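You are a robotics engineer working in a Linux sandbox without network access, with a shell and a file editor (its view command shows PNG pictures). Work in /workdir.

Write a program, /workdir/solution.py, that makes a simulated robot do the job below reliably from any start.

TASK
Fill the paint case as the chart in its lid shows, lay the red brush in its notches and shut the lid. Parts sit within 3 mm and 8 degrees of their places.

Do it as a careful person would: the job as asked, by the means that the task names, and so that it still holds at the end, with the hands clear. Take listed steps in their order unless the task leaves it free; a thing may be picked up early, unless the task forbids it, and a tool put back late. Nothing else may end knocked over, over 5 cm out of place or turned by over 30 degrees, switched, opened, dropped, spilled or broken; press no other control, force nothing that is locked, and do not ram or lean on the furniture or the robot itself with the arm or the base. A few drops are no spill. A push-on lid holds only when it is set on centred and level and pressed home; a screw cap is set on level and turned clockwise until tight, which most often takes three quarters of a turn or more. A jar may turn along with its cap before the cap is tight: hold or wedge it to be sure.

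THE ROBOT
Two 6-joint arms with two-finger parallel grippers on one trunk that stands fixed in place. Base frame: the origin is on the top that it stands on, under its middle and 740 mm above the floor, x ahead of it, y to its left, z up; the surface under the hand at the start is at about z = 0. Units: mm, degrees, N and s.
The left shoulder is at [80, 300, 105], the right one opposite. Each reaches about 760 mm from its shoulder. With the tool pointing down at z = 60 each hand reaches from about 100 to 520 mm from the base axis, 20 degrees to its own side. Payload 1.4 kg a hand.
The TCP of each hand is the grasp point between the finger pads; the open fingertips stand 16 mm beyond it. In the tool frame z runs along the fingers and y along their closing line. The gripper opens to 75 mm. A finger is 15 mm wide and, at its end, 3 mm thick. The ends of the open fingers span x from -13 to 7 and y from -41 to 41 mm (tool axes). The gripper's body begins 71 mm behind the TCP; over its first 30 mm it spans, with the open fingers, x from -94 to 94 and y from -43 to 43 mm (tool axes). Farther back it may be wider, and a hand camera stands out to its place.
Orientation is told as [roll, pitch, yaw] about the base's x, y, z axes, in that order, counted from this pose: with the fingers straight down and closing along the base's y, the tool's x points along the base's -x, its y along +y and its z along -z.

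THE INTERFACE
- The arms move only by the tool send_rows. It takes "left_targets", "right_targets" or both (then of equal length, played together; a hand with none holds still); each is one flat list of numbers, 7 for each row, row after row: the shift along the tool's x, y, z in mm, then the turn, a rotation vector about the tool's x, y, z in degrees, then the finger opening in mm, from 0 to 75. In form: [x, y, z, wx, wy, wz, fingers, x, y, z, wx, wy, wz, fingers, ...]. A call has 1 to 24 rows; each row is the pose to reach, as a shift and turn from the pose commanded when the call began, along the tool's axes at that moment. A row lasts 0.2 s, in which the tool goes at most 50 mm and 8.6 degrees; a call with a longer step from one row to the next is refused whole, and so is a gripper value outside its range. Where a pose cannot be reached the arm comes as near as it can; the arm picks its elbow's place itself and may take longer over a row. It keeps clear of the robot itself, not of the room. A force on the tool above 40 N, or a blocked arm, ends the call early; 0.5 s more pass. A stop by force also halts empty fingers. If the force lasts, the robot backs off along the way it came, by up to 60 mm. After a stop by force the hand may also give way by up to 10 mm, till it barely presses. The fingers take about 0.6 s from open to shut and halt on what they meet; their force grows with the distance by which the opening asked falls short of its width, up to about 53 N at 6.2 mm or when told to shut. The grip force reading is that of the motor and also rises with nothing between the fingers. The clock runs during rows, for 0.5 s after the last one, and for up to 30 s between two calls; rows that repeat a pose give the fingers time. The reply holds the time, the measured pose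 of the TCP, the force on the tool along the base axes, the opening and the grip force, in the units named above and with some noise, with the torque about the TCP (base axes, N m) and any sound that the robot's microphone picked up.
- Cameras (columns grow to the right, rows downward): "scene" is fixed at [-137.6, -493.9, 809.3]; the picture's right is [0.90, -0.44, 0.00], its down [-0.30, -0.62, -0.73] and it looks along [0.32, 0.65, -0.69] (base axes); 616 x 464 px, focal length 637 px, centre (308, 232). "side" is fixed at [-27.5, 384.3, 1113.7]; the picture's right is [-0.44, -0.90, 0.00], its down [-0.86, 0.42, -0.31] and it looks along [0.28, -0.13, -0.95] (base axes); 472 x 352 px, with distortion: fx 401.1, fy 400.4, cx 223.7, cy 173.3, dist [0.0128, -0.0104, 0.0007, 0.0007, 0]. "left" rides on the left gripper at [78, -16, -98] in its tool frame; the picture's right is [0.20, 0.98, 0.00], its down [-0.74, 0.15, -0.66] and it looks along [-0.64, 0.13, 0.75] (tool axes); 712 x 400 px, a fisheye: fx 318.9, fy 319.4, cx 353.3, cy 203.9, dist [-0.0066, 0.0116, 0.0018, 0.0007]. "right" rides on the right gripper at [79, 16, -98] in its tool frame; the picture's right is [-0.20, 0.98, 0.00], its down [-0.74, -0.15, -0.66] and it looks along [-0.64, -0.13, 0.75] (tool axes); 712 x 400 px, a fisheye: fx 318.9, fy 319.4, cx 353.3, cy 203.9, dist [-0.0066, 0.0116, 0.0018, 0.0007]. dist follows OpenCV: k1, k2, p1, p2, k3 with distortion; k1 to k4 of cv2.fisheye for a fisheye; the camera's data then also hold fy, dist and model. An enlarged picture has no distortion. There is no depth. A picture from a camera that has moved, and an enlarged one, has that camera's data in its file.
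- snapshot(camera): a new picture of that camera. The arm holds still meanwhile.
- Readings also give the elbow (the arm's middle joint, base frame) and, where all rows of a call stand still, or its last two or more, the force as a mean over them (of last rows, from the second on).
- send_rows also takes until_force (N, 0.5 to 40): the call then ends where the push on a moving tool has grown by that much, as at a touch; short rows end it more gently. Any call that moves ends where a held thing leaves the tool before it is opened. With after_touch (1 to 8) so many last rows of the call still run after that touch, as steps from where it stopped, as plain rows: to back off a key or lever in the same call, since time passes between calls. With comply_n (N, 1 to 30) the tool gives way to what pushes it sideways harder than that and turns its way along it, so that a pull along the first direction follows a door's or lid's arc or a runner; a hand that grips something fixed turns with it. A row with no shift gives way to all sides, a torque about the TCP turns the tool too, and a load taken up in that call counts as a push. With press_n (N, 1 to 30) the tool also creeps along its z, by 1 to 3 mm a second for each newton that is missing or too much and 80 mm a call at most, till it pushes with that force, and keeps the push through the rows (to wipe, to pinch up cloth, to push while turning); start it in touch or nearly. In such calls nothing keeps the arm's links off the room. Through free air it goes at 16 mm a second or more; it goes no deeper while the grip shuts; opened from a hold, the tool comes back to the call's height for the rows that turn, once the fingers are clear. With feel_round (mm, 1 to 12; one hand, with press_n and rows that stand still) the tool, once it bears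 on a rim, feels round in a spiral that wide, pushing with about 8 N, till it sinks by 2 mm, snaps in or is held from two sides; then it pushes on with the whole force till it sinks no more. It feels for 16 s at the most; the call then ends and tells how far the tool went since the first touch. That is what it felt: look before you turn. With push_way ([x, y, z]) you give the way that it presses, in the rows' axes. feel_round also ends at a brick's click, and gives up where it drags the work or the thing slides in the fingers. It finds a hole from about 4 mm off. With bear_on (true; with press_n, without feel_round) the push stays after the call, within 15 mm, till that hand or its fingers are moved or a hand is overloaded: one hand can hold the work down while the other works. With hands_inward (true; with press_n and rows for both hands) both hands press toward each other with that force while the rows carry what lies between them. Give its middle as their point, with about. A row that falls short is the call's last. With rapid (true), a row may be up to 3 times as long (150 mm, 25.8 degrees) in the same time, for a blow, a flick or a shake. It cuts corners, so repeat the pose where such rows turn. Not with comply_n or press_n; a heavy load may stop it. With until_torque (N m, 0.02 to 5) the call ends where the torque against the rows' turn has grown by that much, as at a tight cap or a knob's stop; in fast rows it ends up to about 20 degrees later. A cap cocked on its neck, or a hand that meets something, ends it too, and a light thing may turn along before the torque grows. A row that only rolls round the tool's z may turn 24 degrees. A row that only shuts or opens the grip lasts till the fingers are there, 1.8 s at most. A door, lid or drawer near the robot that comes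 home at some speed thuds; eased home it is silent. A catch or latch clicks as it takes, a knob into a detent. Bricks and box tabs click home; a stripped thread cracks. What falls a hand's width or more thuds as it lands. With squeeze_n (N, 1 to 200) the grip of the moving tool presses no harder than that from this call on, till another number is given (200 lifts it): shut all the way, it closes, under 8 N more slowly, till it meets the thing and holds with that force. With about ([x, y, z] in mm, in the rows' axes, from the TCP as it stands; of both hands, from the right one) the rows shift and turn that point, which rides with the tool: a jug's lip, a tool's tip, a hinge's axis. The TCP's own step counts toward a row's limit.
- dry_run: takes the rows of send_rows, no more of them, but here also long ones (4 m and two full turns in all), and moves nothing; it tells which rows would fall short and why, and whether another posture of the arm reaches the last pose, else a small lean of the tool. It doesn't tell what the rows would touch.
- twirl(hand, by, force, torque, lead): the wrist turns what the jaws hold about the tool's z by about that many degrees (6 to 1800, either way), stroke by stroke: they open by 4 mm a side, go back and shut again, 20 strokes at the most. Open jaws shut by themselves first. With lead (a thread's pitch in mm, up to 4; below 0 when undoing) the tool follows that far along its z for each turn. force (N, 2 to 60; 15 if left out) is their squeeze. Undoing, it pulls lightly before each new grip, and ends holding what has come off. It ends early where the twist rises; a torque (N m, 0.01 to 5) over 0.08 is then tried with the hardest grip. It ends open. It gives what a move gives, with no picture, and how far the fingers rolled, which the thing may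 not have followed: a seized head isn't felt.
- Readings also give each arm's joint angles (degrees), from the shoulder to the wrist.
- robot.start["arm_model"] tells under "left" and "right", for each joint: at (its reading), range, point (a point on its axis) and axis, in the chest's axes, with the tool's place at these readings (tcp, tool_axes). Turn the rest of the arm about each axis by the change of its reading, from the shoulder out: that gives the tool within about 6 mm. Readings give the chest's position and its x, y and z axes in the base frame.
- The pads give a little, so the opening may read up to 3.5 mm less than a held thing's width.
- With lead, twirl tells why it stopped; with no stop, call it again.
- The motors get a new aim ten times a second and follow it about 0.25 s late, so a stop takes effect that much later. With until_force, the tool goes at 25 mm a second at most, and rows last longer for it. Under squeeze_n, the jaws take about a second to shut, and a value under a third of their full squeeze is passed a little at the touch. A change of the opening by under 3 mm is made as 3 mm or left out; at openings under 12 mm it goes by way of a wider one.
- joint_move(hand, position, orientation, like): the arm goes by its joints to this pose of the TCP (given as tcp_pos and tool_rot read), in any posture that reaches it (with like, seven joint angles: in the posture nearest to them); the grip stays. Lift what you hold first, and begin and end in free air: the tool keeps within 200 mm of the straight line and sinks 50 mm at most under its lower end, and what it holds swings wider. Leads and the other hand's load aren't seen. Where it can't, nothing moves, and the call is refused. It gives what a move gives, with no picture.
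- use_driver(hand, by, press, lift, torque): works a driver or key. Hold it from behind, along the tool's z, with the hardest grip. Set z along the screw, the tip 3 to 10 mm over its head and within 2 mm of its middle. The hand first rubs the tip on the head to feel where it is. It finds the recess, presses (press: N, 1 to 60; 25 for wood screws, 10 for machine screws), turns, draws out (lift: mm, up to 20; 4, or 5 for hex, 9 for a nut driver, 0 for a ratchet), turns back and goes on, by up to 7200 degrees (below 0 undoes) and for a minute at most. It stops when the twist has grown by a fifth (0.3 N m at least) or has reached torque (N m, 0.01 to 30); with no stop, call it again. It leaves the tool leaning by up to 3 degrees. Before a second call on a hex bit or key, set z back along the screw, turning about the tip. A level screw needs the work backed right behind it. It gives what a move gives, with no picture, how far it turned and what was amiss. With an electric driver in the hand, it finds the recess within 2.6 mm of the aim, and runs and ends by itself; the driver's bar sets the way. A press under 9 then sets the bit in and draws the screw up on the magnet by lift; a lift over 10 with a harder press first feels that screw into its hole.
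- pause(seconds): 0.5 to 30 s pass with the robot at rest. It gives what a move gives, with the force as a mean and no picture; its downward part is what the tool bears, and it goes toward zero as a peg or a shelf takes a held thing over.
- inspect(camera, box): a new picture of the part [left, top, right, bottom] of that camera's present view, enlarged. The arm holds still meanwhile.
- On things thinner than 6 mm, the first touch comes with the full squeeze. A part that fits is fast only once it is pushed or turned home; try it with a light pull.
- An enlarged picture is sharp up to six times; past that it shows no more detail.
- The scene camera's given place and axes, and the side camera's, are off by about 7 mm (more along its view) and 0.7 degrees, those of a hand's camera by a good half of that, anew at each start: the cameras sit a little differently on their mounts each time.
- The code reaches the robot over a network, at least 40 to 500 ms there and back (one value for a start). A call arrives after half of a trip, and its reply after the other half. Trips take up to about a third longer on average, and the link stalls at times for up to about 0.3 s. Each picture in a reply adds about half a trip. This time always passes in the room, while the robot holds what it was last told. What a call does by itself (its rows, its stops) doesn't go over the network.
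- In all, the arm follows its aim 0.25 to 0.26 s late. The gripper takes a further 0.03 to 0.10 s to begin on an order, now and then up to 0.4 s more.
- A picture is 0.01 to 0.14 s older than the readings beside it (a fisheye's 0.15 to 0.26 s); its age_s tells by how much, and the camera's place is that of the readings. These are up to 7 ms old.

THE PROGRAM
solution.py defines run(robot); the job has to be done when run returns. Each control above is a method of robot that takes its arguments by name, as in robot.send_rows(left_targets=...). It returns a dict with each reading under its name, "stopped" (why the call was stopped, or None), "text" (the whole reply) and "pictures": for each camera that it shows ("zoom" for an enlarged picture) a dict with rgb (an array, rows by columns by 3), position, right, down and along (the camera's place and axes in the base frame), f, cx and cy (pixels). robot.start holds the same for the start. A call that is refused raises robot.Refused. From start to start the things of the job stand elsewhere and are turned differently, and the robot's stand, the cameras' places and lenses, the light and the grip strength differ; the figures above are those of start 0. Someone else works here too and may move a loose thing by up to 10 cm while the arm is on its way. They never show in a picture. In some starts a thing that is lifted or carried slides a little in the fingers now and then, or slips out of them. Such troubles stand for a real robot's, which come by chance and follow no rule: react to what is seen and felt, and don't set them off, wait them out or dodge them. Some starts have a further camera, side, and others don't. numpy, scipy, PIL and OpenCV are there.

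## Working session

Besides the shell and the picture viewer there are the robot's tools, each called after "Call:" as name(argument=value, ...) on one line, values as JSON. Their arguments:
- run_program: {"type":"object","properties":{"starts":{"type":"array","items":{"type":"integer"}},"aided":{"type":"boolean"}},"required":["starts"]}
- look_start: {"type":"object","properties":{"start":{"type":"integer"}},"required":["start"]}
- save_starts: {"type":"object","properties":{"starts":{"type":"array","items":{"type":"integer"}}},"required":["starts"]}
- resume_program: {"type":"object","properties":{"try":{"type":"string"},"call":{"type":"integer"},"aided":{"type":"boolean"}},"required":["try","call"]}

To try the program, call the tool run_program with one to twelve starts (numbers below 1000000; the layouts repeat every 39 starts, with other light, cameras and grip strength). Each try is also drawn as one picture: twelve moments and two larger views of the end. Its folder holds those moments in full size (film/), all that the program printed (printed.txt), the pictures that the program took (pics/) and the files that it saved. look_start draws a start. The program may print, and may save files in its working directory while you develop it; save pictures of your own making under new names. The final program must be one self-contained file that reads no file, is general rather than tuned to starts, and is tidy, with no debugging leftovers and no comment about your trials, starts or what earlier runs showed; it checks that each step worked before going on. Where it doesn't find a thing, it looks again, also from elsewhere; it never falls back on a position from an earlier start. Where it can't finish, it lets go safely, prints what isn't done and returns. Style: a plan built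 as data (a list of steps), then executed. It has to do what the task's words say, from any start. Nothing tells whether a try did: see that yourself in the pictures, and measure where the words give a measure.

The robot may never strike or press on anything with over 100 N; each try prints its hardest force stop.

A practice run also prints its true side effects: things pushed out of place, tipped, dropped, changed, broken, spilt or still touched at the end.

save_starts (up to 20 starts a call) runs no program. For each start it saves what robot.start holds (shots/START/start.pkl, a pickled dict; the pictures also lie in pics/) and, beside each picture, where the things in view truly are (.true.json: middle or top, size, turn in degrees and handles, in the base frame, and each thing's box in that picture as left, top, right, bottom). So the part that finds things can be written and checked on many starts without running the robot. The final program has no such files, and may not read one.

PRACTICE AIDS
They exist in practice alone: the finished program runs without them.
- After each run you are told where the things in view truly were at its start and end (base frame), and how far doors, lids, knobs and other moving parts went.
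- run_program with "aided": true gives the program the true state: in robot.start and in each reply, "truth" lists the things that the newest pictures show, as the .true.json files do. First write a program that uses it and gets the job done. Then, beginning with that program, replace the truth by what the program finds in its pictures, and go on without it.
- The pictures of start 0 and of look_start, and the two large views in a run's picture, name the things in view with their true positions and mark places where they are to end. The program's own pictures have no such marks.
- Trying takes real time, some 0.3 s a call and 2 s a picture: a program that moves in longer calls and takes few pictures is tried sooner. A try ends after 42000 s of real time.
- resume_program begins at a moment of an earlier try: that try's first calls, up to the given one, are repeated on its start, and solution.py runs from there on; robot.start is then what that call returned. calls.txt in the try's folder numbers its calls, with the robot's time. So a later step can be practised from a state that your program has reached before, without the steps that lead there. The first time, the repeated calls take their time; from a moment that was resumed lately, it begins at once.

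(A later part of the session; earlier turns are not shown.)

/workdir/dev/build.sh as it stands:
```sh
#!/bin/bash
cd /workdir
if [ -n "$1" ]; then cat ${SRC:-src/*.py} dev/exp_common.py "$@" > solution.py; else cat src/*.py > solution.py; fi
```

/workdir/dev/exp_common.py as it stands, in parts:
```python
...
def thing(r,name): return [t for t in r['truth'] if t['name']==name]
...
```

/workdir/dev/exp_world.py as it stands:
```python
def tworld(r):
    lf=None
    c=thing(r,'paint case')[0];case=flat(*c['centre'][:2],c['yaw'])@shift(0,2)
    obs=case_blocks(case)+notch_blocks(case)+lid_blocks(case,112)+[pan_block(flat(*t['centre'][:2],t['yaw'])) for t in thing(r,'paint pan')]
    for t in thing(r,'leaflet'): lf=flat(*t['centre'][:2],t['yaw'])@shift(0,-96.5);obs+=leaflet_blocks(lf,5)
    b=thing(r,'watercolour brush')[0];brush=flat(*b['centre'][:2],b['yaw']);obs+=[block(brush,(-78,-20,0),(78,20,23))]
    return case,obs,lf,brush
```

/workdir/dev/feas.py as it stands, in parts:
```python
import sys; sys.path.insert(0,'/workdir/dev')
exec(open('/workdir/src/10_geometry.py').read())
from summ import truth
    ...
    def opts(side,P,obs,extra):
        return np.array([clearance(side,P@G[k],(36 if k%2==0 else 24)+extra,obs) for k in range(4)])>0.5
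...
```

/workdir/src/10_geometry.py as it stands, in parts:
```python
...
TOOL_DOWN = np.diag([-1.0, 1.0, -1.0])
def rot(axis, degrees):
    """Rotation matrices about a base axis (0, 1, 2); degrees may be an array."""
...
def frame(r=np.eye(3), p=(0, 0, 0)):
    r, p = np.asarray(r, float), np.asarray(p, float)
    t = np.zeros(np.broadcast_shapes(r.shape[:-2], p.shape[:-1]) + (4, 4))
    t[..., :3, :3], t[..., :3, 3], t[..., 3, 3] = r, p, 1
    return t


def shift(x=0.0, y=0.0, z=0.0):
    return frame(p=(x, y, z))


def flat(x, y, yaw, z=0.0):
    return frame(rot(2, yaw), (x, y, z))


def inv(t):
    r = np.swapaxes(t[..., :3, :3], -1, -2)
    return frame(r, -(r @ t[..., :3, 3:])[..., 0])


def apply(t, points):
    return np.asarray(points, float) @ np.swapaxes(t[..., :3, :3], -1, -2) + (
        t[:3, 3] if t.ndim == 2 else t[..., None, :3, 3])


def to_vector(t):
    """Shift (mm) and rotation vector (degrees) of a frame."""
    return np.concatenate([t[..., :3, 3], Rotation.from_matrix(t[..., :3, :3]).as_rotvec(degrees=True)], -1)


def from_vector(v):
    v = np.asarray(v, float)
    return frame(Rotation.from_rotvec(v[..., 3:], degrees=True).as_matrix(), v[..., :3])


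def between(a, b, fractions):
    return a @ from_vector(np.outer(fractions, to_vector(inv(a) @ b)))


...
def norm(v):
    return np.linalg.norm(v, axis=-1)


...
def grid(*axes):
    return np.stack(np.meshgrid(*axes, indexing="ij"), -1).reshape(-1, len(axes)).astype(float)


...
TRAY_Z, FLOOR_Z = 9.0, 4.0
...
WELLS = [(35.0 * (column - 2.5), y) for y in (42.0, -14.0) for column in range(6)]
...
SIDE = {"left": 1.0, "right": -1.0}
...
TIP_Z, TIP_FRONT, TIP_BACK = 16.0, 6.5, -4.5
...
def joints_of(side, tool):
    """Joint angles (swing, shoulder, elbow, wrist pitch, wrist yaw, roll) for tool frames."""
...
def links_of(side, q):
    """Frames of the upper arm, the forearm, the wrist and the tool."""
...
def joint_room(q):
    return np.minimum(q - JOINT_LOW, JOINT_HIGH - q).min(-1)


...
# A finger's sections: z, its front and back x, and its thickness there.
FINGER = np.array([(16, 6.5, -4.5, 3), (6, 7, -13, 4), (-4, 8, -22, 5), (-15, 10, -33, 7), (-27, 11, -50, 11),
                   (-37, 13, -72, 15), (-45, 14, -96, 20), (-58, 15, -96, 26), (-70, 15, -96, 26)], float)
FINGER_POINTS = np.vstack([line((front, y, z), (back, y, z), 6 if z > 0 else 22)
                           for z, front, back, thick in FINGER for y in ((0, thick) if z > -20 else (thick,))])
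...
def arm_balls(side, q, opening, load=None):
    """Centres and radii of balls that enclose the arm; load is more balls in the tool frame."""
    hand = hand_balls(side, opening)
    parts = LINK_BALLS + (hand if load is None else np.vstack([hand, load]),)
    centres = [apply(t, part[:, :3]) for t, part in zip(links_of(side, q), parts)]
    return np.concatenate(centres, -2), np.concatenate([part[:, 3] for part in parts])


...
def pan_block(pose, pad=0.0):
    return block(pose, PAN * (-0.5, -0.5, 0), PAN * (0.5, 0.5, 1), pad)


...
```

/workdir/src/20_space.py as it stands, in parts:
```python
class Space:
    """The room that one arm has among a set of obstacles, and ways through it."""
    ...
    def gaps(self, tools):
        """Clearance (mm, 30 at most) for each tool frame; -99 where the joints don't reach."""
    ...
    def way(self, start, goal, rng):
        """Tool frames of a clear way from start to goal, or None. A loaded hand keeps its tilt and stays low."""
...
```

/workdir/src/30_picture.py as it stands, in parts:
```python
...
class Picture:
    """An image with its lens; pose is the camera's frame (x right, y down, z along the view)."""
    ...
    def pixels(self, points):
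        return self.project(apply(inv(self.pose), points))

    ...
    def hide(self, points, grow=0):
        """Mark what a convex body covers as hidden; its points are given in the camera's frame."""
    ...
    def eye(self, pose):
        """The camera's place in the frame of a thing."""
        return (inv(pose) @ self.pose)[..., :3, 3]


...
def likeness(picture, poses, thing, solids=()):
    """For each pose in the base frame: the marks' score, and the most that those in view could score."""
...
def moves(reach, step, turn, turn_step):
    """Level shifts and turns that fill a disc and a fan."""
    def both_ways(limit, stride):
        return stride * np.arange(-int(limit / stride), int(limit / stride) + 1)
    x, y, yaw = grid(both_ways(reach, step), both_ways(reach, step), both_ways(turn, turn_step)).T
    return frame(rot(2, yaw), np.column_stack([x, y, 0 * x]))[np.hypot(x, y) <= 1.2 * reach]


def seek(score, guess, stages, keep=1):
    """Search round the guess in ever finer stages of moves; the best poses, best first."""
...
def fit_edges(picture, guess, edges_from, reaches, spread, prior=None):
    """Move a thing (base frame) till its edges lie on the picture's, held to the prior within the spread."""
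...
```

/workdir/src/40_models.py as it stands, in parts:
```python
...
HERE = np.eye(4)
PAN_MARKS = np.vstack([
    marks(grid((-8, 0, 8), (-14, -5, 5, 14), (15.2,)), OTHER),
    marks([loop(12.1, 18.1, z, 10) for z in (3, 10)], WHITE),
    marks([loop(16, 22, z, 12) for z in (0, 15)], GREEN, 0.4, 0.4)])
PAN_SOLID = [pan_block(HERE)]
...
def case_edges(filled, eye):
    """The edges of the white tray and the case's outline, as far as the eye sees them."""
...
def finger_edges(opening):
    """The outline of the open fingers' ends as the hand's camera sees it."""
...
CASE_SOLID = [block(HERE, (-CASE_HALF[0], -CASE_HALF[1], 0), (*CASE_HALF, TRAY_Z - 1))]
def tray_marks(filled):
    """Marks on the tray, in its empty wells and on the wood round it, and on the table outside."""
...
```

```bash
cd /workdir
cat > src/50_arm.py <<'E'


# ---------------------------------------------------------------------------
# Driving one arm
# ---------------------------------------------------------------------------

class Setback(Exception):
    """A step did not go as planned; it may be tried again after a fresh look."""


RIGHT_MOUNT = from_vector([78.5, 16.2, -97.8, -29.5, -36.28, 96.85])
MOUNT = {"right": RIGHT_MOUNT, "left": np.diag([1, -1, 1, 1.0]) @ RIGHT_MOUNT @ np.diag([-1, 1, 1, 1.0])}
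OPEN = 75.0


def finger_hulls(opening):
    """Convex pieces of the gripper, in the tool frame."""
    hulls = [np.array([(x, s * (opening / 2 + y), z) for z, front, back, thick in pair
                       for x in (front, back) for y in (0, thick)])
             for s in (1, -1) for pair in zip(FINGER, FINGER[1:])]
    return hulls + [grid((-96, 15), (-62, 62), (-56, -75))]


class Arm:
    """Poses given to and taken from an arm are true ones: the readings, corrected by learned joint offsets."""

    OFFSET_SPREAD = np.array([0.3, 0.8, 0.8, 2.0, 2.0, 2.0])

    def __init__(self, robot, side):
        self.robot, self.side = robot, side
        self.lens = Picture(robot.start["pictures"][side])
        self.gain, self.mount, self.mount_known = self.lens.gain, MOUNT[side], False
        self.offsets, self.offset_covariance = np.zeros(6), np.diag(self.OFFSET_SPREAD ** 2)
        self.take_readings(robot.start)
        self.sent, self.opening = self.read, min(self.width, OPEN)
        self.find_mount(self.lens)

    def take_readings(self, reply):
        roll, pitch, yaw = reply[self.side + "_tool_rot"]
        self.read = frame(rot(2, yaw) @ rot(1, pitch) @ rot(0, roll) @ TOOL_DOWN, reply[self.side + "_tcp_pos"])
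        self.width = reply[self.side + "_width"]

    def offset(self, tools, offsets):
        return links_of(self.side, joints_of(self.side, tools) + offsets)[3]

    @property
    def tool(self):
        return self.offset(self.read, self.offsets)

    @property
    def aim(self):
        return self.offset(self.sent, self.offsets)

    def balls(self):
        return arm_balls(self.side, joints_of(self.side, self.tool), self.width)

    def move(self, tools=None, opening=None, pace=1.0, rest=1, **options):
        """Pass through the tool frames; pace 1 is 10 mm or 2 degrees a row, and may be given for each frame."""
        self.opening = self.opening if opening is None else float(np.clip(opening, 0, OPEN))
        rows = [self.sent]
        if tools is not None:
            corners = np.concatenate([[self.sent], self.offset(np.reshape(tools, (-1, 4, 4)), -self.offsets)])
            legs = to_vector(inv(corners[:-1]) @ corners[1:])
            times = np.r_[0, np.cumsum(np.maximum(norm(legs[:, :3]) / 10, norm(legs[:, 3:]) / 2) / pace + 1e-6)]
            places = np.interp(np.linspace(0, times[-1], int(times[-1]) + 2)[1:], times, np.arange(len(times)))
            leg = np.minimum(places.astype(int), len(legs) - 1)
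            rows = list(corners[leg] @ from_vector(legs[leg] * (places - leg)[:, None]))
        self.play(rows + rows[-1:] * rest, **options)

    def play(self, rows, **options):
        """Send poses, in the arm's own reckoning, one to a row."""
        for first in range(0, len(rows), 24):
            part = np.array(rows[first:first + 24])
            targets = np.column_stack([to_vector(inv(self.sent) @ part), np.full(len(part), self.opening)])
            reply = self.reply = self.robot.send_rows(**{self.side + "_targets": targets.ravel().tolist()}, **options)
            self.take_readings(reply)
            astray = norm(self.read[:3, 3] - part[-1, :3, 3]) > 25
            self.sent = self.read if reply["stopped"] or astray else part[-1]
            if reply["stopped"] or astray:
                raise Setback(reply["stopped"] or f"the {self.side} arm fell short of its aim")

    def settle(self, tool, way=(0, 0, -6.0)):
        """Arrive along the way with every joint turning, so that play and friction are taken up alike each time."""
        end = joints_of(self.side, tool)
        lead = joints_of(self.side, shift(*np.negative(way)) @ tool) - end
        lead = np.where(np.abs(lead) < 0.02, 1, np.sign(lead)) * np.maximum(np.abs(lead), (0.8, 0.6, 0.6, 1.1, 1.1, 1.1))
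        start = links_of(self.side, end + lead)[3]
        count = int(max(norm(start[:3, 3] - self.aim[:3, 3]) / 15, norm(to_vector(inv(self.aim) @ start)[3:]) / 4)) + 1
        tools = [*between(self.aim, start, np.arange(1, count + 1) / count),
                 *links_of(self.side, end + np.outer((1, 0.65, 0.3, 0, 0), lead))[3]]
        self.play(list(self.offset(np.array(tools), -self.offsets)))

    def look(self, at=None, half_width=200):
        """An enlarged picture from the hand's camera round a point, with the fingers marked as hidden."""
        self.lens.pose = self.tool @ self.mount
        middle = self.lens.centre if at is None else self.lens.pixels(np.array([at]))[0]
        half = np.minimum(half_width, self.lens.size / 2)
        middle = np.clip(middle, half, self.lens.size - half)
        box = np.round(np.r_[middle - half, middle + half]).astype(int).tolist()
        return self.adopt(self.robot.inspect(camera=self.side, box=box)["pictures"]["zoom"])

    def adopt(self, data):
        picture = Picture(data, self.gain)
        self.gain = picture.gain
        if not self.mount_known:
            self.find_mount(picture)
        picture.pose = self.tool @ self.mount
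        for hull in finger_hulls(self.width):
            picture.hide(apply(inv(self.mount), hull), picture.focal[0] * (0.002 if self.mount_known else 0.04))
        return picture

    def find_mount(self, picture):
        """Find where the camera really sits on the hand from how it sees the open fingers."""
        if self.width < 55:
            return
        picture.pose = MOUNT[self.side]
        reaches = np.array((14, 9, 6, 4, 3, 2, 2)) * max(1, picture.focal[0] / 450)
        fits = [fit_edges(picture, shift(*picture.pose[:3, :3] @ seed), lambda eye: finger_edges(self.width), reaches,
                          (4, 4, 4, 0.4, 0.4, 0.4), HERE) for seed in grid((-3, 3), (0,), (-5, 5))]
        best = max(fits, key=lambda fit: fit.found)
        if best.share > 0.78 and best.shown > 60:
            self.mount, self.mount_known = inv(best.pose) @ picture.pose, True

    def learn_level(self, picture, fit, height=0.0):
        """Refine the joint offsets from a thing that lies flat at a known height; moves picture and fit along."""
        in_tool = inv(self.tool) @ fit.pose

        def faults(offsets):
            pose = self.offset(self.read, offsets) @ in_tool
            return np.stack([pose[..., 2, 3] - height, -np.degrees(pose[..., 2, 1]), np.degrees(pose[..., 2, 0])], -1)

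        fault = faults(self.offsets)
        slopes = (faults(self.offsets + 0.1 * np.eye(6)) - fault).T / 0.1
        covariance = self.offset_covariance + np.diag((0.06 * self.OFFSET_SPREAD) ** 2)
        noise = 9 * fit.covariance[2:5, 2:5] + np.diag([0.6, 0.25, 0.25]) ** 2
        spread = slopes @ covariance @ slopes.T + noise
        if fault @ np.linalg.solve(spread, fault) < 60:
            gain = covariance @ slopes.T @ np.linalg.inv(spread)
            self.offsets = self.offsets - gain @ fault
            self.offset_covariance = covariance - gain @ slopes @ covariance
            picture.pose, fit.pose = self.tool @ self.mount, self.tool @ in_tool
E
python3 - <<'E'
s=open('/workdir/src/10_geometry.py').read()
a=s.index('FINGER = np.array');b=s.index('FINGER_POINTS')
s=s[:a]+'''FINGER = np.array([(15.5, 6.8, -5, 2.2), (6, 7, -12.5, 4), (-4, 7, -20.5, 6), (-15, 7.5, -30, 8.5), (-27, 11, -50, 14),
                   (-37, 13, -72, 18), (-45, 14, -96, 22), (-58, 15, -96, 26), (-70, 15, -96, 26)], float)
'''+s[b:]
open('/workdir/src/10_geometry.py','w').write(s)
E
cat > dev/exp_ins.py <<'E'
def grasp(k,pitch,low=7.0):
    R=rot(2,90*k)@rot(1,pitch)@TOOL_DOWN
    tips=np.array([(TIP_FRONT,0,16),(TIP_BACK,0,16),(-13,0,6)])@R.T
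    mid=np.array([-1,0,12.])@R.T
    return frame(R,(-mid[0],-mid[1],low-tips[:,2].min()))
LOG=[]
class Ins:
    def __init__(s,robot,h):
        s.robot=robot;s.h=h;s.arms={k:Arm(robot,k) for k in SIDE};s.a=s.arms[h];s.rng=np.random.default_rng(0)
        s.case,s.obs,_,_=tworld(robot.start);s.filled=[]
    def space(s,w,load=None): return Space(s.h,s.obs,w,load,other=s.arms['left' if s.h=='right' else 'right'].balls())
    def travel(s,T,w):
        p=s.space(w).way(s.a.aim,T,s.rng);s.a.move(p,pace=3)
    def rec(s,p,tag,**kw): LOG.append(dict(tag=tag,pic=dict(rgb=np.clip(p.rgb,0,255).astype(np.uint8),f=p.focal[0],cx=p.centre[0]+.5,cy=p.centre[1]+.5,right=p.pose[:3,0],down=p.pose[:3,1],along=p.pose[:3,2],position=p.pose[:3,3]),tool=s.a.tool,w=s.a.width,truth=s.a.reply.get('truth'),**kw))
    def pick(s,P,k,pitch,sq):
        a=s.a;g=grasp(k,pitch);s.obs=[o for o in s.obs if not(isinstance(o,Box) and norm(o.pose[:2,3]-P[:2,3])<1)]
        s.travel(shift(0,0,35)@P@g,75)
        for z in(12,0):
            p=a.look(apply(P,(0,0,10)),145)
            G=seek(lambda Q:likeness(p,Q,PAN_MARKS,PAN_SOLID)[0],P,[moves(18,3,10,10),moves(3,1,6,3)])[0]
            f=fit_edges(p,G,pan_edges,(16,10,6,4,3,2,2),[5,5,5,4,4,4]);a.learn_level(p,f);P=f.pose;s.rec(p,'pick',pan=P)
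            a.opening=50;a.settle(shift(0,0,z)@P@g)
        a.move(opening=0,squeeze_n=sq);s.held=inv(a.tool)@P;a.move(shift(0,0,35)@a.aim,pace=2)
        p=a.look(a.tool[:3,3],145);f=fit_edges(p,a.tool@s.held,pan_edges,(16,10,6,4,3,2,2),[3,3,3,3,3,3]);s.held=inv(a.tool)@f.pose
        print('held',a.width,round(f.share,2),to_vector(g@s.held),to_vector(s.held)[:3],a.offsets);s.rec(p,'held',pan=f.pose)
    def see(s,tag,wide=False):
        a=s.a;p=a.look(a.tool[:3,3],145)
        f=fit_edges(p,a.tool@s.held,pan_edges,(8,5,3,2,2),[.4,.4,.4,.6,.6,.6]);held=inv(a.tool)@f.pose
        p.hide(apply(inv(p.pose),pan_block(f.pose,.5).corners()),2)
        G=s.case
        if wide: G=seek(lambda P:likeness(p,P,tray_marks(s.filled),CASE_SOLID)[0],s.case,[moves(100,5,15,5),moves(4,1,3,1)])[0]
        c=fit_edges(p,G,lambda e:case_edges(s.filled,e),(20,14,10,6,4,3,2),[9]*6)
        if c.share<.6:
            if not wide: return s.see(tag,True)
            print('case lost',c.share)
        a.learn_level(p,c);s.case=c.pose;s.slip=to_vector(inv(s.held)@held);s.now=held;s.rec(p,tag,pan=a.tool@held,case=c.pose);s.shares=(f.share,c.share)
        return a.tool@held
    def trial(s,well,k2,mode,pitch):
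        a=s.a;W=lambda:s.case@shift(*WELLS[well],TRAY_Z)
        flip=min((flat(0,0,y) for y in(0,180)),key=lambda F:abs(joints_of(s.h,W()@F@inv(s.held))[5]))
        sx,sy=s.rng.choice([-1,1],2);way=np.array([0,0,-6.]);pre=HERE
        if mode.startswith('slide'):
            tilt=float(mode[5:]);pre=shift(-1.3*sx,-1.3*sy)@frame(rot(1,tilt*sx)@rot(0,-tilt*sy*.8));way=W()[:3,:3]@(3*sx,3*sy,-6)
        goal=lambda z:W()@shift(0,0,z)@pre@flip
        a.move(shift(0,0,4)@goal(14)@inv(s.held),pace=2);a.settle(goal(8)@inv(s.held),way)
        for n in range(4):
            P=s.see('hover');s.held=s.now;e=to_vector(inv(goal(8))@P);aim=goal(8)@inv(P)@a.aim
            if norm(e[:2])<.6 and abs(e[5])<.5 and norm(e[3:5])<1: break
            a.settle(aim,way)
        up=W()[:3,2];down=lambda d:shift(*-up*d)@(shift(0,0,e[2]*-1)@a0);a0=a.aim;txt=''
        try:
            if mode=='plain': a.move(down(12.5),pace=.3)
            elif mode.startswith('slide'):
                side=shift(*W()[:3,:3]@(sx,sy,0)*3.5)
                a.move([down(10.5),side@down(11.5),side@down(12.5)],pace=.15)
            elif mode=='feel':
                a.move(down(8.5),pace=.3);a.move(press_n=8,feel_round=3,push_way=(inv(a.tool)[:3,:3]@-up).tolist(),rest=1);txt=a.reply['text'].split('\n')[-1][:200]
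        except Setback as x: txt='STOP '+str(x)[:150]
        c0=s.case;P=s.see('in');r=to_vector(inv(W()@flip)@P)
        print(mode,well,n,'hover',e[[0,1,5]],'end',r,'slip %.1f %.1f'%(norm(s.slip[:3]),norm(s.slip[3:])),'%.2f %.2f'%s.shares,'case',[(t['centre'][:2],t['yaw']) for t in thing(a.reply,'paint case')],txt)
        s.held=s.now;a.sent=a.read if mode=='feel' else a.sent
        a.move([shift(0,0,6)@a.tool,shift(0,0,22)@a.tool],pace=.5)
def run(robot):
    s=Ins(robot,'right');P=flat(186,-134,177);g=0
    k=min((0,2),key=lambda k:abs(joints_of('right',P@grasp(k,-10))[5])+999*(joint_room(joints_of('right',P@grasp(k,-10)))<2))
    k=min((1,3) if ACROSS else (0,2),key=lambda k:0) if False else None
    ks=[k for k in ((0,2) if ACROSS else (1,3)) if joint_room(joints_of('right',P@grasp(k,-10)))>3];s.pick(P,ks[0],-10,30)
    T=min((s.case@shift(*WELLS[9],35)@flat(0,0,y)@inv(s.held) for y in(0,180)),key=lambda T:abs(joints_of('right',T)[5]));s.travel(T,30);s.see('first',True)
    try:
        for n in range(20): s.trial([9,10,8,11,9][n%5],0,MODES[n%len(MODES)],-10)
    finally: pickle.dump(LOG,open('log.pkl','wb'))
ACROSS=False;MODES=['plain','slide3','feel','slide5']
E
dev/build.sh dev/exp_world.py dev/exp_ins.py
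```

```text
(no output)
```

Call:
run_program(starts=[9], aided=true)

```text
start 9: the program ran to its end; ended at 323 s after 192 calls; force stops 0; side effects: pb brown is still touched; picture: runs/013_start9/film.png
truly, at the start (base frame, mm): paint case middle [362.0, -108.0, 9.0], turned -91.0 degrees; paint pan middle [562.0, -318.0, 8.0], turned 177.0 degrees; paint pan middle [340.0, -507.0, 8.0], turned 101.0 degrees; paint pan middle [90.0, 6.0, 8.0], turned 73.0 degrees; paint pan middle [198.0, -285.0, 8.0], turned -55.0 degrees; paint pan middle [188.0, -66.0, 8.0], turned 48.0 degrees; paint pan middle [191.0, 174.0, 8.0], turned -151.0 degrees; paint pan middle [332.0, 240.0, 8.0], turned 48.0 degrees; paint pan middle [192.0, -467.0, 8.0], turned -38.0 degrees; paint pan middle [186.0, -134.0, 8.0], turned 177.0 degrees; paint pan middle [517.0, -125.0, 8.0], turned -26.0 degrees; paint pan middle [270.0, 84.0, 8.0], turned 36.0 degrees; paint pan middle [420.0, 71.0, 8.0], turned -168.0 degrees; watercolour brush middle [389.0, -341.0, 18.0], turned -83.0 degrees; brush rest middle [389.0, -341.0, 10.0], turned -83.0 degrees; paint case lid middle [485.0, -111.0, 84.0], turned to 112.0 degrees (shut 0.0, open 112.0)
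truly, at the end (base frame, mm): paint case middle [362.0, -109.0, 9.0], turned -91.0 degrees; paint pan middle [562.0, -318.0, 8.0], turned 177.0 degrees; paint pan middle [340.0, -507.0, 8.0], turned 101.0 degrees; paint pan middle [90.0, 6.0, 8.0], turned 73.0 degrees; paint pan middle [198.0, -285.0, 8.0], turned -55.0 degrees; paint pan middle [188.0, -66.0, 8.0], turned 48.0 degrees; paint pan middle [191.0, 174.0, 8.0], turned -151.0 degrees; paint pan middle [332.0, 240.0, 8.0], turned 48.0 degrees; paint pan middle [192.0, -467.0, 8.0], turned -38.0 degrees; paint pan middle [349.0, -126.0, 35.0], turned 89.0 degrees; paint pan middle [517.0, -125.0, 8.0], turned -26.0 degrees; paint pan middle [270.0, 84.0, 8.0], turned 36.0 degrees; paint pan middle [420.0, 71.0, 8.0], turned -168.0 degrees; watercolour brush middle [389.0, -341.0, 18.0], turned -83.0 degrees; paint case lid middle [486.0, -111.0, 84.0], turned to 112.0 degrees (shut 0.0, open 112.0); leaflet middle [593.0, 201.0, 133.0], turned -89.0 degrees
truly, parts that move: paint case lid turns from 0 (shut) to 112 (open) degrees: 112 at the start, 112 to 112 on the way, 112 at the end
1  1.27  0.6   0.13] slip 0.1 1.7 0.76 0.88 case [([362.0, -108.0], -91.0)] head pan, tilt: [-10.7, 61.3]
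slide5 11 3 hover [-0.02  0.61 -0.1 ] end [-0.56 -2.28  0.86 -4.76  5.63  0.08] slip 0.1 0.1 0.92 0.88 case [([362.0, -108.0], -91.0)] 
plain 9 1 hover [ 0.09 -0.46  0.18] end [-0.16  0.34 -4.4  -0.02 -0.1   0.23] slip 0.2 0.2 0.78 0.92 case [([362.0, -108.0], -91.0)] 
slide3 9 0 hover [-0.16  0.05 -0.05] end [ 0.09  0.43 -3.58  2.64 -3.52  0.12] slip 0.2 0.2 0.79 0.92 case [([362.0, -108.0], -91.0)] 
feel 10 3 hover [ 0.21 -0.23  0.26] end [-0.1   0.19 -4.67  1.42 -0.36  0.57] slip 0.0 1.5 0.79 0.95 case [([362.0, -108.0], -91.0)] head pan, tilt: [-10.7, 61.3]
slide5 8 1 hover [-0.44  0.17  0.05] end [ 0.13  0.51 -2.71  4.31 -5.59  0.35] slip 0.3 0.2 0.85 0.91 case [([362.0, -108.0], -91.0)] 
plain 11 1 hover [ 0.39 -0.29  0.18] end [-0.06  0.18 -3.91  0.22  0.09  0.31] slip 0.2 0.1 0.78 0.93 case [([362.0, -108.0], -91.0)] 
slide3 9 1 hover [-0.22 -0.56  0.2 ] end [ 0.09  0.49 -3.45  2.9  -3.68  0.33] slip 0.3 0.2 0.79 0.92 case [([362.0, -108.0], -91.0)] 
feel 9 1 hover [-0.21  0.14 -0.28] end [ 0.19  0.42 -4.42  1.22 -1.35  0.19] slip 0.2 0.5 0.78 0.93 case [([362.0, -108.0], -91.0)] head pan, tilt: [-10.7, 61.3]
slide5 10 1 hover [0.3  0.49 0.02] end [ 0.8  -1.34  0.68 -5.06 -5.77  0.15] slip 0.1 0.1 0.94 0.93 case [([362.0, -108.0], -91.0)] 
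plain 8 2 hover [ 0.31 -0.35  0.06] end [ 0.27 -0.94  0.92 -0.46 -0.11  0.13] slip 0.0 0.1 0.97 0.90 case [([362.0, -108.0], -91.0)] 
slide3 11 2 hover [0.17 0.12 0.08] end [ 0.55 -1.84  0.78 -3.43 -3.92  0.12] slip 0.0 0.1 0.97 0.93 case [([362.0, -108.0], -91.0)] 
feel 9 1 hover [0.01 0.15 0.04] end [ 0.   -1.62  0.3  -2.83 -0.14  0.69] slip 0.0 0.3 0.96 0.92 case [([362.0, -108.0], -91.0)] head pan, tilt: [-10.7, 61.3]
slide5 9 2 hover [ 0.06 -0.51  0.26] end [ 0.72 -2.28  0.72 -5.18 -5.87  0.12] slip 0.0 0.1 0.97 0.91 case [([362.0, -108.0], -91.0)] 
plain 10 1 hover [0.17 0.44 0.13] end [-0.19  0.39 -4.52  0.2   0.07  0.14] slip 0.2 0.1 0.76 0.93 case [([362.0, -108.0], -91.0)] 
slide3 8 3 hover [ 0.15  0.2  -0.12] end [ 0.16  0.55 -3.63  2.43  3.11 -0.11] slip 0.2 0.2 0.77 0.87 case [([362.0, -108.0], -91.0)] 
feel 11 1 hover [ 0.34  0.38 -0.31] end [ 0.02  0.51 -4.66  0.85 -0.36  0.63] slip 0.1 0.4 0.76 0.92 case [([362.0, -108.0], -91.0)] head pan, tilt: [-10.7, 61.3]
slide5 9 1 hover [-0.01  0.44 -0.01] end [-1.41 -0.48  1.14 -3.3   5.97  0.51] slip 0.2 1.5 0.94 0.85 case [([362.0, -109.0], -91.0)]
```

```bash
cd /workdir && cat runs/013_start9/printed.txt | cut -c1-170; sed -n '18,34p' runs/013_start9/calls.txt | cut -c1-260
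```

```text
held 23.1 0.99 [-0.03 -0.09  0.22 -0.38  0.51  0.28] [ 0.99 -0.03 23.85] [ 0.    0.04  0.16 -2.62 -0.01 -0.28]
plain 9 1 hover [ 0.46 -0.14 -0.03] end [ 0.11  0.22 -3.92  0.13 -0.04  0.08] slip 0.1 0.3 0.79 0.90 case [([362.0, -108.0], -91.0)] 
slide3 10 1 hover [ 0.06  0.18 -0.03] end [ 0.84 -1.66  0.64 -3.31 -3.79  0.01] slip 0.0 0.0 0.97 0.92 case [([362.0, -108.0], -91.0)] 
feel 8 1 hover [0.26 0.35 0.07] end [ 0.06  0.08 -4.71  1.27  0.6   0.13] slip 0.1 1.7 0.76 0.88 case [([362.0, -108.0], -91.0)] head pan, tilt: [-10.7, 61.3]
slide5 11 3 hover [-0.02  0.61 -0.1 ] end [-0.56 -2.28  0.86 -4.76  5.63  0.08] slip 0.1 0.1 0.92 0.88 case [([362.0, -108.0], -91.0)] 
plain 9 1 hover [ 0.09 -0.46  0.18] end [-0.16  0.34 -4.4  -0.02 -0.1   0.23] slip 0.2 0.2 0.78 0.92 case [([362.0, -108.0], -91.0)] 
slide3 9 0 hover [-0.16  0.05 -0.05] end [ 0.09  0.43 -3.58  2.64 -3.52  0.12] slip 0.2 0.2 0.79 0.92 case [([362.0, -108.0], -91.0)] 
feel 10 3 hover [ 0.21 -0.23  0.26] end [-0.1   0.19 -4.67  1.42 -0.36  0.57] slip 0.0 1.5 0.79 0.95 case [([362.0, -108.0], -91.0)] head pan, tilt: [-10.7, 61.3]
slide5 8 1 hover [-0.44  0.17  0.05] end [ 0.13  0.51 -2.71  4.31 -5.59  0.35] slip 0.3 0.2 0.85 0.91 case [([362.0, -108.0], -91.0)] 
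plain 11 1 hover [ 0.39 -0.29  0.18] end [-0.06  0.18 -3.91  0.22  0.09  0.31] slip 0.2 0.1 0.78 0.93 case [([362.0, -108.0], -91.0)] 
slide3 9 1 hover [-0.22 -0.56  0.2 ] end [ 0.09  0.49 -3.45  2.9  -3.68  0.33] slip 0.3 0.2 0.79 0.92 case [([362.0, -108.0], -91.0)] 
feel 9 1 hover [-0.21  0.14 -0.28] end [ 0.19  0.42 -4.42  1.22 -1.35  0.19] slip 0.2 0.5 0.78 0.93 case [([362.0, -108.0], -91.0)] head pan, tilt: [-10.7, 61.3]
slide5 10 1 hover [0.3  0.49 0.02] end [ 0.8  -1.34  0.68 -5.06 -5.77  0.15] slip 0.1 0.1 0.94 0.93 case [([362.0, -108.0], -91.0)] 
plain 8 2 hover [ 0.31 -0.35  0.06] end [ 0.27 -0.94  0.92 -0.46 -0.11  0.13] slip 0.0 0.1 0.97 0.90 case [([362.0, -108.0], -91.0)] 
slide3 11 2 hover [0.17 0.12 0.08] end [ 0.55 -1.84  0.78 -3.43 -3.92  0.12] slip 0.0 0.1 0.97 0.93 case [([362.0, -108.0], -91.0)] 
feel 9 1 hover [0.01 0.15 0.04] end [ 0.   -1.62  0.3  -2.83 -0.14  0.69] slip 0.0 0.3 0.96 0.92 case [([362.0, -108.0], -91.0)] head pan, tilt: [-10.7, 61.3]
slide5 9 2 hover [ 0.06 -0.51  0.26] end [ 0.72 -2.28  0.72 -5.18 -5.87  0.12] slip 0.0 0.1 0.97 0.91 case [([362.0, -108.0], -91.0)] 
plain 10 1 hover [0.17 0.44 0.13] end [-0.19  0.39 -4.52  0.2   0.07  0.14] slip 0.2 0.1 0.76 0.93 case [([362.0, -108.0], -91.0)] 
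slide3 8 3 hover [ 0.15  0.2  -0.12] end [ 0.16  0.55 -3.63  2.43  3.11 -0.11] slip 0.2 0.2 0.77 0.87 case [([362.0, -108.0], -91.0)] 
feel 11 1 hover [ 0.34  0.38 -0.31] end [ 0.02  0.51 -4.66  0.85 -0.36  0.63] slip 0.1 0.4 0.76 0.92 case [([362.0, -108.0], -91.0)] head pan, tilt: [-10.7, 61.3]
slide5 9 1 hover [-0.01  0.44 -0.01] end [-1.41 -0.48  1.14 -3.3   5.97  0.51] slip 0.2 1.5 0.94 0.85 case [([362.0, -109.0], -91.0)] 
18 26.2 s send_rows
19 27.4 s send_rows
20 29.1 s send_rows
21 29.2 s inspect
22 31.2 s send_rows
23 31.2 s inspect
24 34.4 s send_rows
25 34.5 s inspect
26 36.7 s send_rows
27 38.2 s send_rows
28 40.0 s send_rows
29 40.1 s inspect
30 42.1 s send_rows
31 42.2 s inspect
32 43.8 s send_rows
33 61.2 s send_rows
34 61.2 s inspect
```

```bash
cd /workdir && python3 - <<'E'
s=open('dev/exp_ins.py').read()
a=s.index('    def trial');
s=s[:a]+'''    def trial(s,well,mode):
        a=s.a;W=lambda:s.case@shift(*WELLS[well],TRAY_Z)
        flip=min((flat(0,0,y) for y in(0,180)),key=lambda F:norm(to_vector(inv(a.tool)@W()@F@inv(s.held))[3:]))
        sx,sy=s.rng.choice([-1,1],2);way=np.array([0,0,-6.]);pre=HERE;hz=4;tol=.45
        if mode=='tilt':
            pre=shift(-1.3*sx,-1.3*sy)@frame(rot(1,5*sx)@rot(0,-3.5*sy));way=W()[:3,:3]@(3*sx,3*sy,-6);hz=6.5;tol=1.
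        goal=lambda z:W()@shift(0,0,z)@pre@flip
        a.move(shift(0,0,4)@goal(14)@inv(s.held),pace=2);a.settle(goal(9)@inv(s.held),way);z=9;es=[]
        for n in range(5):
            P=s.see('hover');s.held=s.now;e=to_vector(inv(goal(z)@flip)@P@flip);aim=goal(hz)@inv(P)@a.aim;es.append(e[:2])
            if n and (norm(e[:2])<tol and abs(e[5])<tol*1.1 and norm(e[3:5])<1 or n==4): break
            a.settle(aim,way);z=hz
        up=W()[:3,2];a0=a.aim;down=lambda to:shift(*-up*(z+e[2]-to))@a0;txt=''
        try:
            if mode=='plain': a.move(down(-4),pace=.3)
            else:
                side=shift(*W()[:3,:3]@(sx,sy,0)*4.5)
                a.move([down(.5),side@down(.3),side@down(-3.2)],pace=.2)
        except Setback as x: txt='STOP '+str(x)[:150]
        P=s.see('in');r=to_vector(inv(W())@P@flip)
        print(mode,'OK' if r[2]<-1.5 else '--',well,(int(sx),int(sy)),'hov',np.round(es,1).tolist(),'%.1f'%e[5],'end',r[[0,1,2,5]],'slip %.1f'%(norm(s.slip[3:])),'%.2f %.2f'%s.shares,txt)
        s.held=s.now
        a.move([shift(0,0,6)@a.tool,shift(0,0,22)@a.tool],pace=.5)
def run(robot):
    case=tworld(robot.start)[0];h='left' if case[1,3]>0 else 'right';s=Ins(robot,h);across=case[1,3]>100
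    pans=[flat(*t['centre'][:2],t['yaw']) for t in thing(robot.start,'paint pan')];opts=[];wells=[8,9,7,2,3] if h=='left' else [9,10,8,3,4]
    for P in pans:
        sp=Space(h,[o for o in s.obs if not(isinstance(o,Box) and norm(o.pose[:2,3]-P[:2,3])<1)],60)
        for pitch in range(-40,41,10):
            for k in((0,2) if across else (1,3)):
                g=grasp(k,pitch)
                if min(sp.gaps([P@g,shift(0,0,35)@P@g]))<3: continue
                for y in(0,180):
                    T=[case@shift(*WELLS[w],z)@flat(0,0,y)@g for w in wells for z in(14,40)];ok=s.space(30).gaps(T).reshape(-1,2).min(1)>5
                    ok&=joint_room(joints_of(h,np.array(T))).reshape(-1,2).min(1)>7
                    opts.append((ok.sum()*100-abs(pitch+10)-norm(P[:2,3]-case[:2,3])/100,len(opts),P,k,pitch,y,[w for w,o in zip(wells,ok) if o]))
    _,_,P,k,pitch,y,wells=max(opts);print(h,k,pitch,wells);s.pick(P,k,pitch,30)
    s.travel(s.case@shift(*WELLS[wells[0]],35)@flat(0,0,y)@inv(s.held),30);s.see('first',True)
    try:
        for n in range(16): s.trial(wells[n%len(wells)],['plain','tilt'][n%2])
    finally: pickle.dump(LOG,open('log.pkl','wb'))
'''
open('dev/exp_ins.py','w').write(s)
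E
dev/build.sh dev/exp_world.py dev/exp_ins.py
```

```text
(no output)
```

Call:
run_program(starts=[37,25], aided=true)

```text
start 37: the program ran to its end; ended at 231 s after 180 calls; force stops 0; side effects: pb teal is still touched; picture: runs/014_start37/film.png
truly, at the start (base frame, mm): paint case middle [498.0, 2.0, 9.0], turned -90.0 degrees; paint pan middle [386.0, -252.0, 8.0], turned -2.0 degrees; paint pan middle [243.0, 364.0, 8.0], turned -177.0 degrees; paint pan middle [302.0, -254.0, 8.0], turned 15.0 degrees; paint pan middle [210.0, 103.0, 8.0], turned 172.0 degrees; paint pan middle [184.0, 4.0, 8.0], turned 116.0 degrees; paint pan middle [384.0, 189.0, 8.0], turned -20.0 degrees; paint pan middle [341.0, -325.0, 8.0], turned 89.0 degrees; paint pan middle [34.0, -161.0, 8.0], turned 0.0 degrees; paint pan middle [226.0, -324.0, 8.0], turned -100.0 degrees; paint pan middle [122.0, 25.0, 8.0], turned 31.0 degrees; paint pan middle [282.0, 266.0, 8.0], turned -89.0 degrees; watercolour brush middle [349.0, -134.0, 18.0], turned -84.0 degrees; leaflet middle [554.0, 378.0, 133.0], turned -89.0 degrees; brush rest middle [349.0, -134.0, 10.0], turned -84.0 degrees; paint case lid middle [621.0, 1.0, 84.0], turned to 112.0 degrees (shut 0.0, open 112.0)
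truly, at the end (base frame, mm): paint case middle [498.0, 2.0, 9.0], turned -90.0 degrees; paint pan middle [386.0, -252.0, 8.0], turned -2.0 degrees; paint pan middle [243.0, 364.0, 8.0], turned -177.0 degrees; paint pan middle [302.0, -254.0, 8.0], turned 15.0 degrees; paint pan middle [210.0, 103.0, 8.0], turned 172.0 degrees; paint pan middle [184.0, 4.0, 8.0], turned 116.0 degrees; paint pan middle [481.0, 19.0, 38.0], turned -90.0 degrees; paint pan middle [341.0, -325.0, 8.0], turned 89.0 degrees; paint pan middle [34.0, -161.0, 8.0], turned 0.0 degrees; paint pan middle [226.0, -324.0, 8.0], turned -100.0 degrees; paint pan middle [122.0, 25.0, 8.0], turned 31.0 degrees; paint pan middle [282.0, 266.0, 8.0], turned -89.0 degrees; watercolour brush middle [349.0, -134.0, 18.0], turned -84.0 degrees; paint case lid middle [621.0, 1.0, 84.0], turned to 112.0 degrees (shut 0.0, open 112.0); brush rest middle [349.0, -134.0, 10.0], turned -84.0 degrees; leaflet middle [554.0, 378.0, 133.0], turned -89.0 degrees
truly, parts that move: paint case lid turns from 0 (shut) to 112 (open) degrees: 112 at the start, 112 to 112 on the way, 112 at the end
left 1 -40 [8, 9, 7, 2, 3]
held 23.1 0.7 [ 0.    0.49  0.18 -0.   -0.23 -0.49] [ 8.08 -0.   23.58] [ 0.   -0.04 -0.02 -0.   -0.44  0.07]
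plain OK 8 (1, 1) hov [[-0.4, 0.5], [-1.3, -0.7], [-0.3, 0.1]] -0.2 end [-0.13 -0.19 -3.54  0.2 ] slip 0.7 0.67 0.92 
tilt -- 9 (1, -1) hov [[-1.0, -0.2], [0.3, -0.6]] -0.3 end [ 0.14  0.07 -0.27  0.19] slip 0.2 0.64 0.90 
plain -- 7 (-1, -1) hov [[-1.1, -2.4], [1.0, 0.2], [-1.5, 0.9], [-0.6, -0.2], [1.0, 0.0]] 0.2 end [2.9  1.24 0.85 0.33] slip 0.3 0.88 0.90 
tilt -- 2 (-1, -1) hov [[-0.6, -1.5], [-0.2, 0.0]] 0.1 end [-0.36  0.15  0.96  0.28] slip 0.1 0.70 0.84 
plain OK 3 (-1, 1) hov [[-3.3, 2.4], [-0.4, -0.2], [0.5, 0.5], [0.3, -0.2]] -0.2 end [ 0.25 -0.09 -3.8  -0.09] slip 0.5 0.63 0.84 
tilt OK 8 (1, 1) hov [[-0.3, -3.4], [0.8, 1.4], [-1.2, -0.1], [0.6, 0.2]] -0.3 end [-0.04  0.16 -2.96  0.4 ] slip 0.5 0.64 0.90 
plain OK 9 (1, 1) hov [[-2.2, -0.1], [-0.2, 0.5], [0.3, -0.5], [0.4, 0.6], [0.3, 0.1]] -0.1 end [-0.23  0.15 -4.52  0.25] slip 0.8 0.74 0.90 
tilt -- 7 (1, 1) hov [[-0.6, -2.5], [-0.1, -0.3]] -0.0 end [1.28 0.94 2.5  0.29] slip 0.1 0.78 0.89 
plain OK 2 (1, 1) hov [[-4.1, 0.3], [-0.1, 0.6], [1.2, -0.5], [-0.6, 0.8], [-0.5, -0.6]] -0.1 end [ 0.25  0.04 -3.4  -0.31] slip 0.3 0.61 0.85 
tilt OK 3 (1, 1) hov [[0.2, -0.1], [0.4, 0.7]] 0.1 end [-0.05  0.39 -2.94  0.24] slip 0.2 0.67 0.87 
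plain OK 8 (-1, 1) hov [[-2.1, -1.7], [-0.7, -0.5], [-0.4, 0.7], [0.5, 0.1], [0.0, -0.7]] 0.2 end [ 0.3  -0.4  -2.99  0.4 ] slip 0.5 0.72 0.92 
tilt -- 9 (1, -1) hov [[-0.9, -0.4], [0.5, -0.4]] -0.1 end [ 0.21 -0.17 -0.94  0.23] slip 0.5 0.55 0.89 
plain -- 7 (-1, 1) hov [[-0.5, -1.4], [-1.2, 0.6], [0.4, -0.8], [-0.1, -0.7], [0.8, 0.4]] 0.2 end [ 0.86  0.91 -0.18  0.23] slip 0.4 0.73 0.90 
tilt -- 2 (1, -1) hov [[-0.6, 0.0], [-0.3, 0.4]] -0.0 end [ 0.06 -0.05 -1.15  0.21] slip 0.1 0.59 0.80 
plain OK 3 (1, 1) hov [[-0.0, 0.2], [-0.6, 0.1], [0.1, 0.1]] 0.4 end [ 0.21  0.11 -3.59  0.02] slip 0.5 0.61 0.85 
tilt -- 8 (1, -1) hov [[0.3, -2.0], [0.0, 0.1]] -0.2 end [ 0.15 -0.19 -0.89  0.15] slip 0.4 0.62 0.91

start 25: the program ran to its end; ended at 283 s after 188 calls; force stops 0; side effects: pb yellow is still touched; picture: runs/014_start25/film.png
truly, at the start (base frame, mm): paint case middle [395.0, 144.0, 9.0], turned 178.0 degrees; paint pan middle [399.0, 271.0, 8.0], turned -121.0 degrees; paint pan middle [132.0, 142.0, 8.0], turned 86.0 degrees; paint pan middle [143.0, 440.0, 8.0], turned 146.0 degrees; paint pan middle [599.0, 37.0, 8.0], turned -121.0 degrees; paint pan middle [234.0, 427.0, 8.0], turned 42.0 degrees; paint pan middle [432.0, 332.0, 8.0], turned -15.0 degrees; paint pan middle [436.0, 561.0, 8.0], turned 83.0 degrees; paint pan middle [362.0, -20.0, 8.0], turned 177.0 degrees; paint pan middle [94.0, -91.0, 8.0], turned -9.0 degrees; paint pan middle [228.0, -198.0, 8.0], turned 61.0 degrees; paint pan middle [228.0, 371.0, 8.0], turned -64.0 degrees; paint pan middle [343.0, 444.0, 8.0], turned -81.0 degrees; watercolour brush middle [427.0, -95.0, 18.0], turned -98.0 degrees; brush rest middle [427.0, -95.0, 10.0],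 turned -98.0 degrees; paint case lid middle [390.0, 21.0, 84.0], turned to 112.0 degrees (shut 0.0, open 112.0)
truly, at the end (base frame, mm): paint case middle [395.0, 144.0, 9.0], turned 178.0 degrees; paint pan middle [412.0, 160.0, 35.0], turned 178.0 degrees; paint pan middle [132.0, 142.0, 8.0], turned 86.0 degrees; paint pan middle [143.0, 440.0, 8.0], turned 146.0 degrees; paint pan middle [599.0, 37.0, 8.0], turned -121.0 degrees; paint pan middle [234.0, 427.0, 8.0], turned 42.0 degrees; paint pan middle [462.0, 289.0, 8.0], turned -10.0 degrees; paint pan middle [436.0, 561.0, 8.0], turned 83.0 degrees; paint pan middle [362.0, -20.0, 8.0], turned 177.0 degrees; paint pan middle [94.0, -91.0, 8.0], turned -9.0 degrees; paint pan middle [228.0, -198.0, 8.0], turned 61.0 degrees; paint pan middle [228.0, 371.0, 8.0], turned -64.0 degrees; paint pan middle [343.0, 444.0, 8.0], turned -81.0 degrees; watercolour brush middle [427.0, -95.0, 18.0], turned -98.0 degrees; paint case lid middle [389.0, 21.0, 84.0], turned to 112.0 degrees (shut 0.0, open 112.0); brush rest middle [427.0, -95.0, 10.0], turned -98.0 degrees
truly, parts that move: paint case lid turns from 0 (shut) to 112 (open) degrees: 112 at the start, 112 to 112 on the way, 112 at the end
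left 2 -10 [8, 9, 7, 2, 3]
held 35.2 1.0 [-0.13  0.04  0.57  0.67  0.16 -0.28] [ 0.9  -0.04 23.51] [ 0.   -0.13 -0.16 -0.64 -1.28 -0.2 ]
plain -- 8 (1, 1) hov [[-0.1, -3.0], [-0.1, 2.6], [1.4, -0.5], [0.0, -1.3], [-1.3, 0.5]] 0.0 end [-0.55  0.98  0.85 -0.02] slip 0.1 0.97 0.89 
tilt -- 9 (1, -1) hov [[2.0, 3.1], [1.1, -1.4], [0.2, 0.7]] -0.1 end [ 1.16 -0.18  0.21 -0.32] slip 0.2 0.78 0.86 
plain -- 7 (-1, -1) hov [[-2.0, -3.2], [0.9, -1.5], [0.3, 1.5], [-0.5, -0.7], [0.5, -1.0]] -0.3 end [-0.52 -0.58  0.87 -0.27] slip 0.1 0.97 0.89 
tilt -- 2 (-1, -1) hov [[0.4, 3.0], [-0.3, -1.3], [0.7, 1.3], [-0.8, -1.0], [0.4, -0.2]] 0.1 end [ 0.46 -0.01 -0.71  0.05] slip 0.1 0.97 0.88 
plain OK 3 (-1, 1) hov [[-1.0, -4.0], [0.4, 0.4], [-0.8, -0.5], [1.1, 0.7], [0.2, 0.1]] -0.1 end [ 0.5   0.51 -3.22 -0.09] slip 0.2 0.79 0.85 
tilt -- 8 (1, 1) hov [[1.2, -0.7], [0.7, 0.5]] -0.0 end [ 0.76  0.13 -1.33  0.34] slip 0.1 0.75 0.83 
plain OK 9 (1, 1) hov [[0.5, 0.9], [-0.1, -0.1]] 0.0 end [ 0.5   0.42 -3.87  0.11] slip 0.2 0.77 0.86 
tilt OK 7 (1, 1) hov [[1.9, -0.3], [0.4, -0.5]] -0.2 end [ 0.78  0.13 -1.98  0.28] slip 0.1 0.73 0.85 
plain OK 2 (1, 1) hov [[-0.2, -1.2], [-1.0, 0.3], [0.6, 0.5], [-0.7, -0.6], [1.4, 0.0]] 0.1 end [ 0.47  0.53 -1.81  0.05] slip 0.2 0.80 0.87 
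tilt OK 3 (1, 1) hov [[2.0, 0.1], [-0.7, 0.5]] 0.3 end [ 0.64  0.22 -1.89  0.35] slip 0.3 0.76 0.84 
plain OK 8 (-1, 1) hov [[1.1, -0.7], [0.2, 0.6], [-0.3, -0.4]] -0.2 end [ 0.5   0.46 -4.66 -0.2 ] slip 0.2 0.78 0.90 
tilt OK 9 (1, -1) hov [[1.5, 1.3], [0.5, -0.2]] -0.1 end [ 0.76 -0.11 -1.51 -0.21] slip 0.2 0.76 0.85 
plain -- 7 (-1, 1) hov [[-1.0, -4.3], [0.2, 0.6], [-0.2, 0.9], [0.9, -0.9], [-0.4, 0.7]] 0.3 end [0.   1.51 1.28 0.36] slip 0.2 0.97 0.90 
tilt -- 2 (1, -1) hov [[1.9, 1.3], [-2.1, 0.7], [2.7, -1.2], [0.3, 0.2]] 0.1 end [-1.12  0.43  0.63 -0.12] slip 0.0 0.94 0.87 
plain OK 3 (1, 1) hov [[0.6, -1.2], [-2.5, -1.6], [2.4, 0.2], [-1.5, -0.9], [0.2, 1.1]] -0.3 end [ 0.65  0.53 -3.5  -0.35] slip 0.2 0.78 0.85 
tilt OK 8 (1, -1) hov [[1.0, 1.9], [0.4, -0.1]] -0.2 end [ 0.73 -0.05 -2.56 -0.29] slip 0.2 0.74 0.88
```

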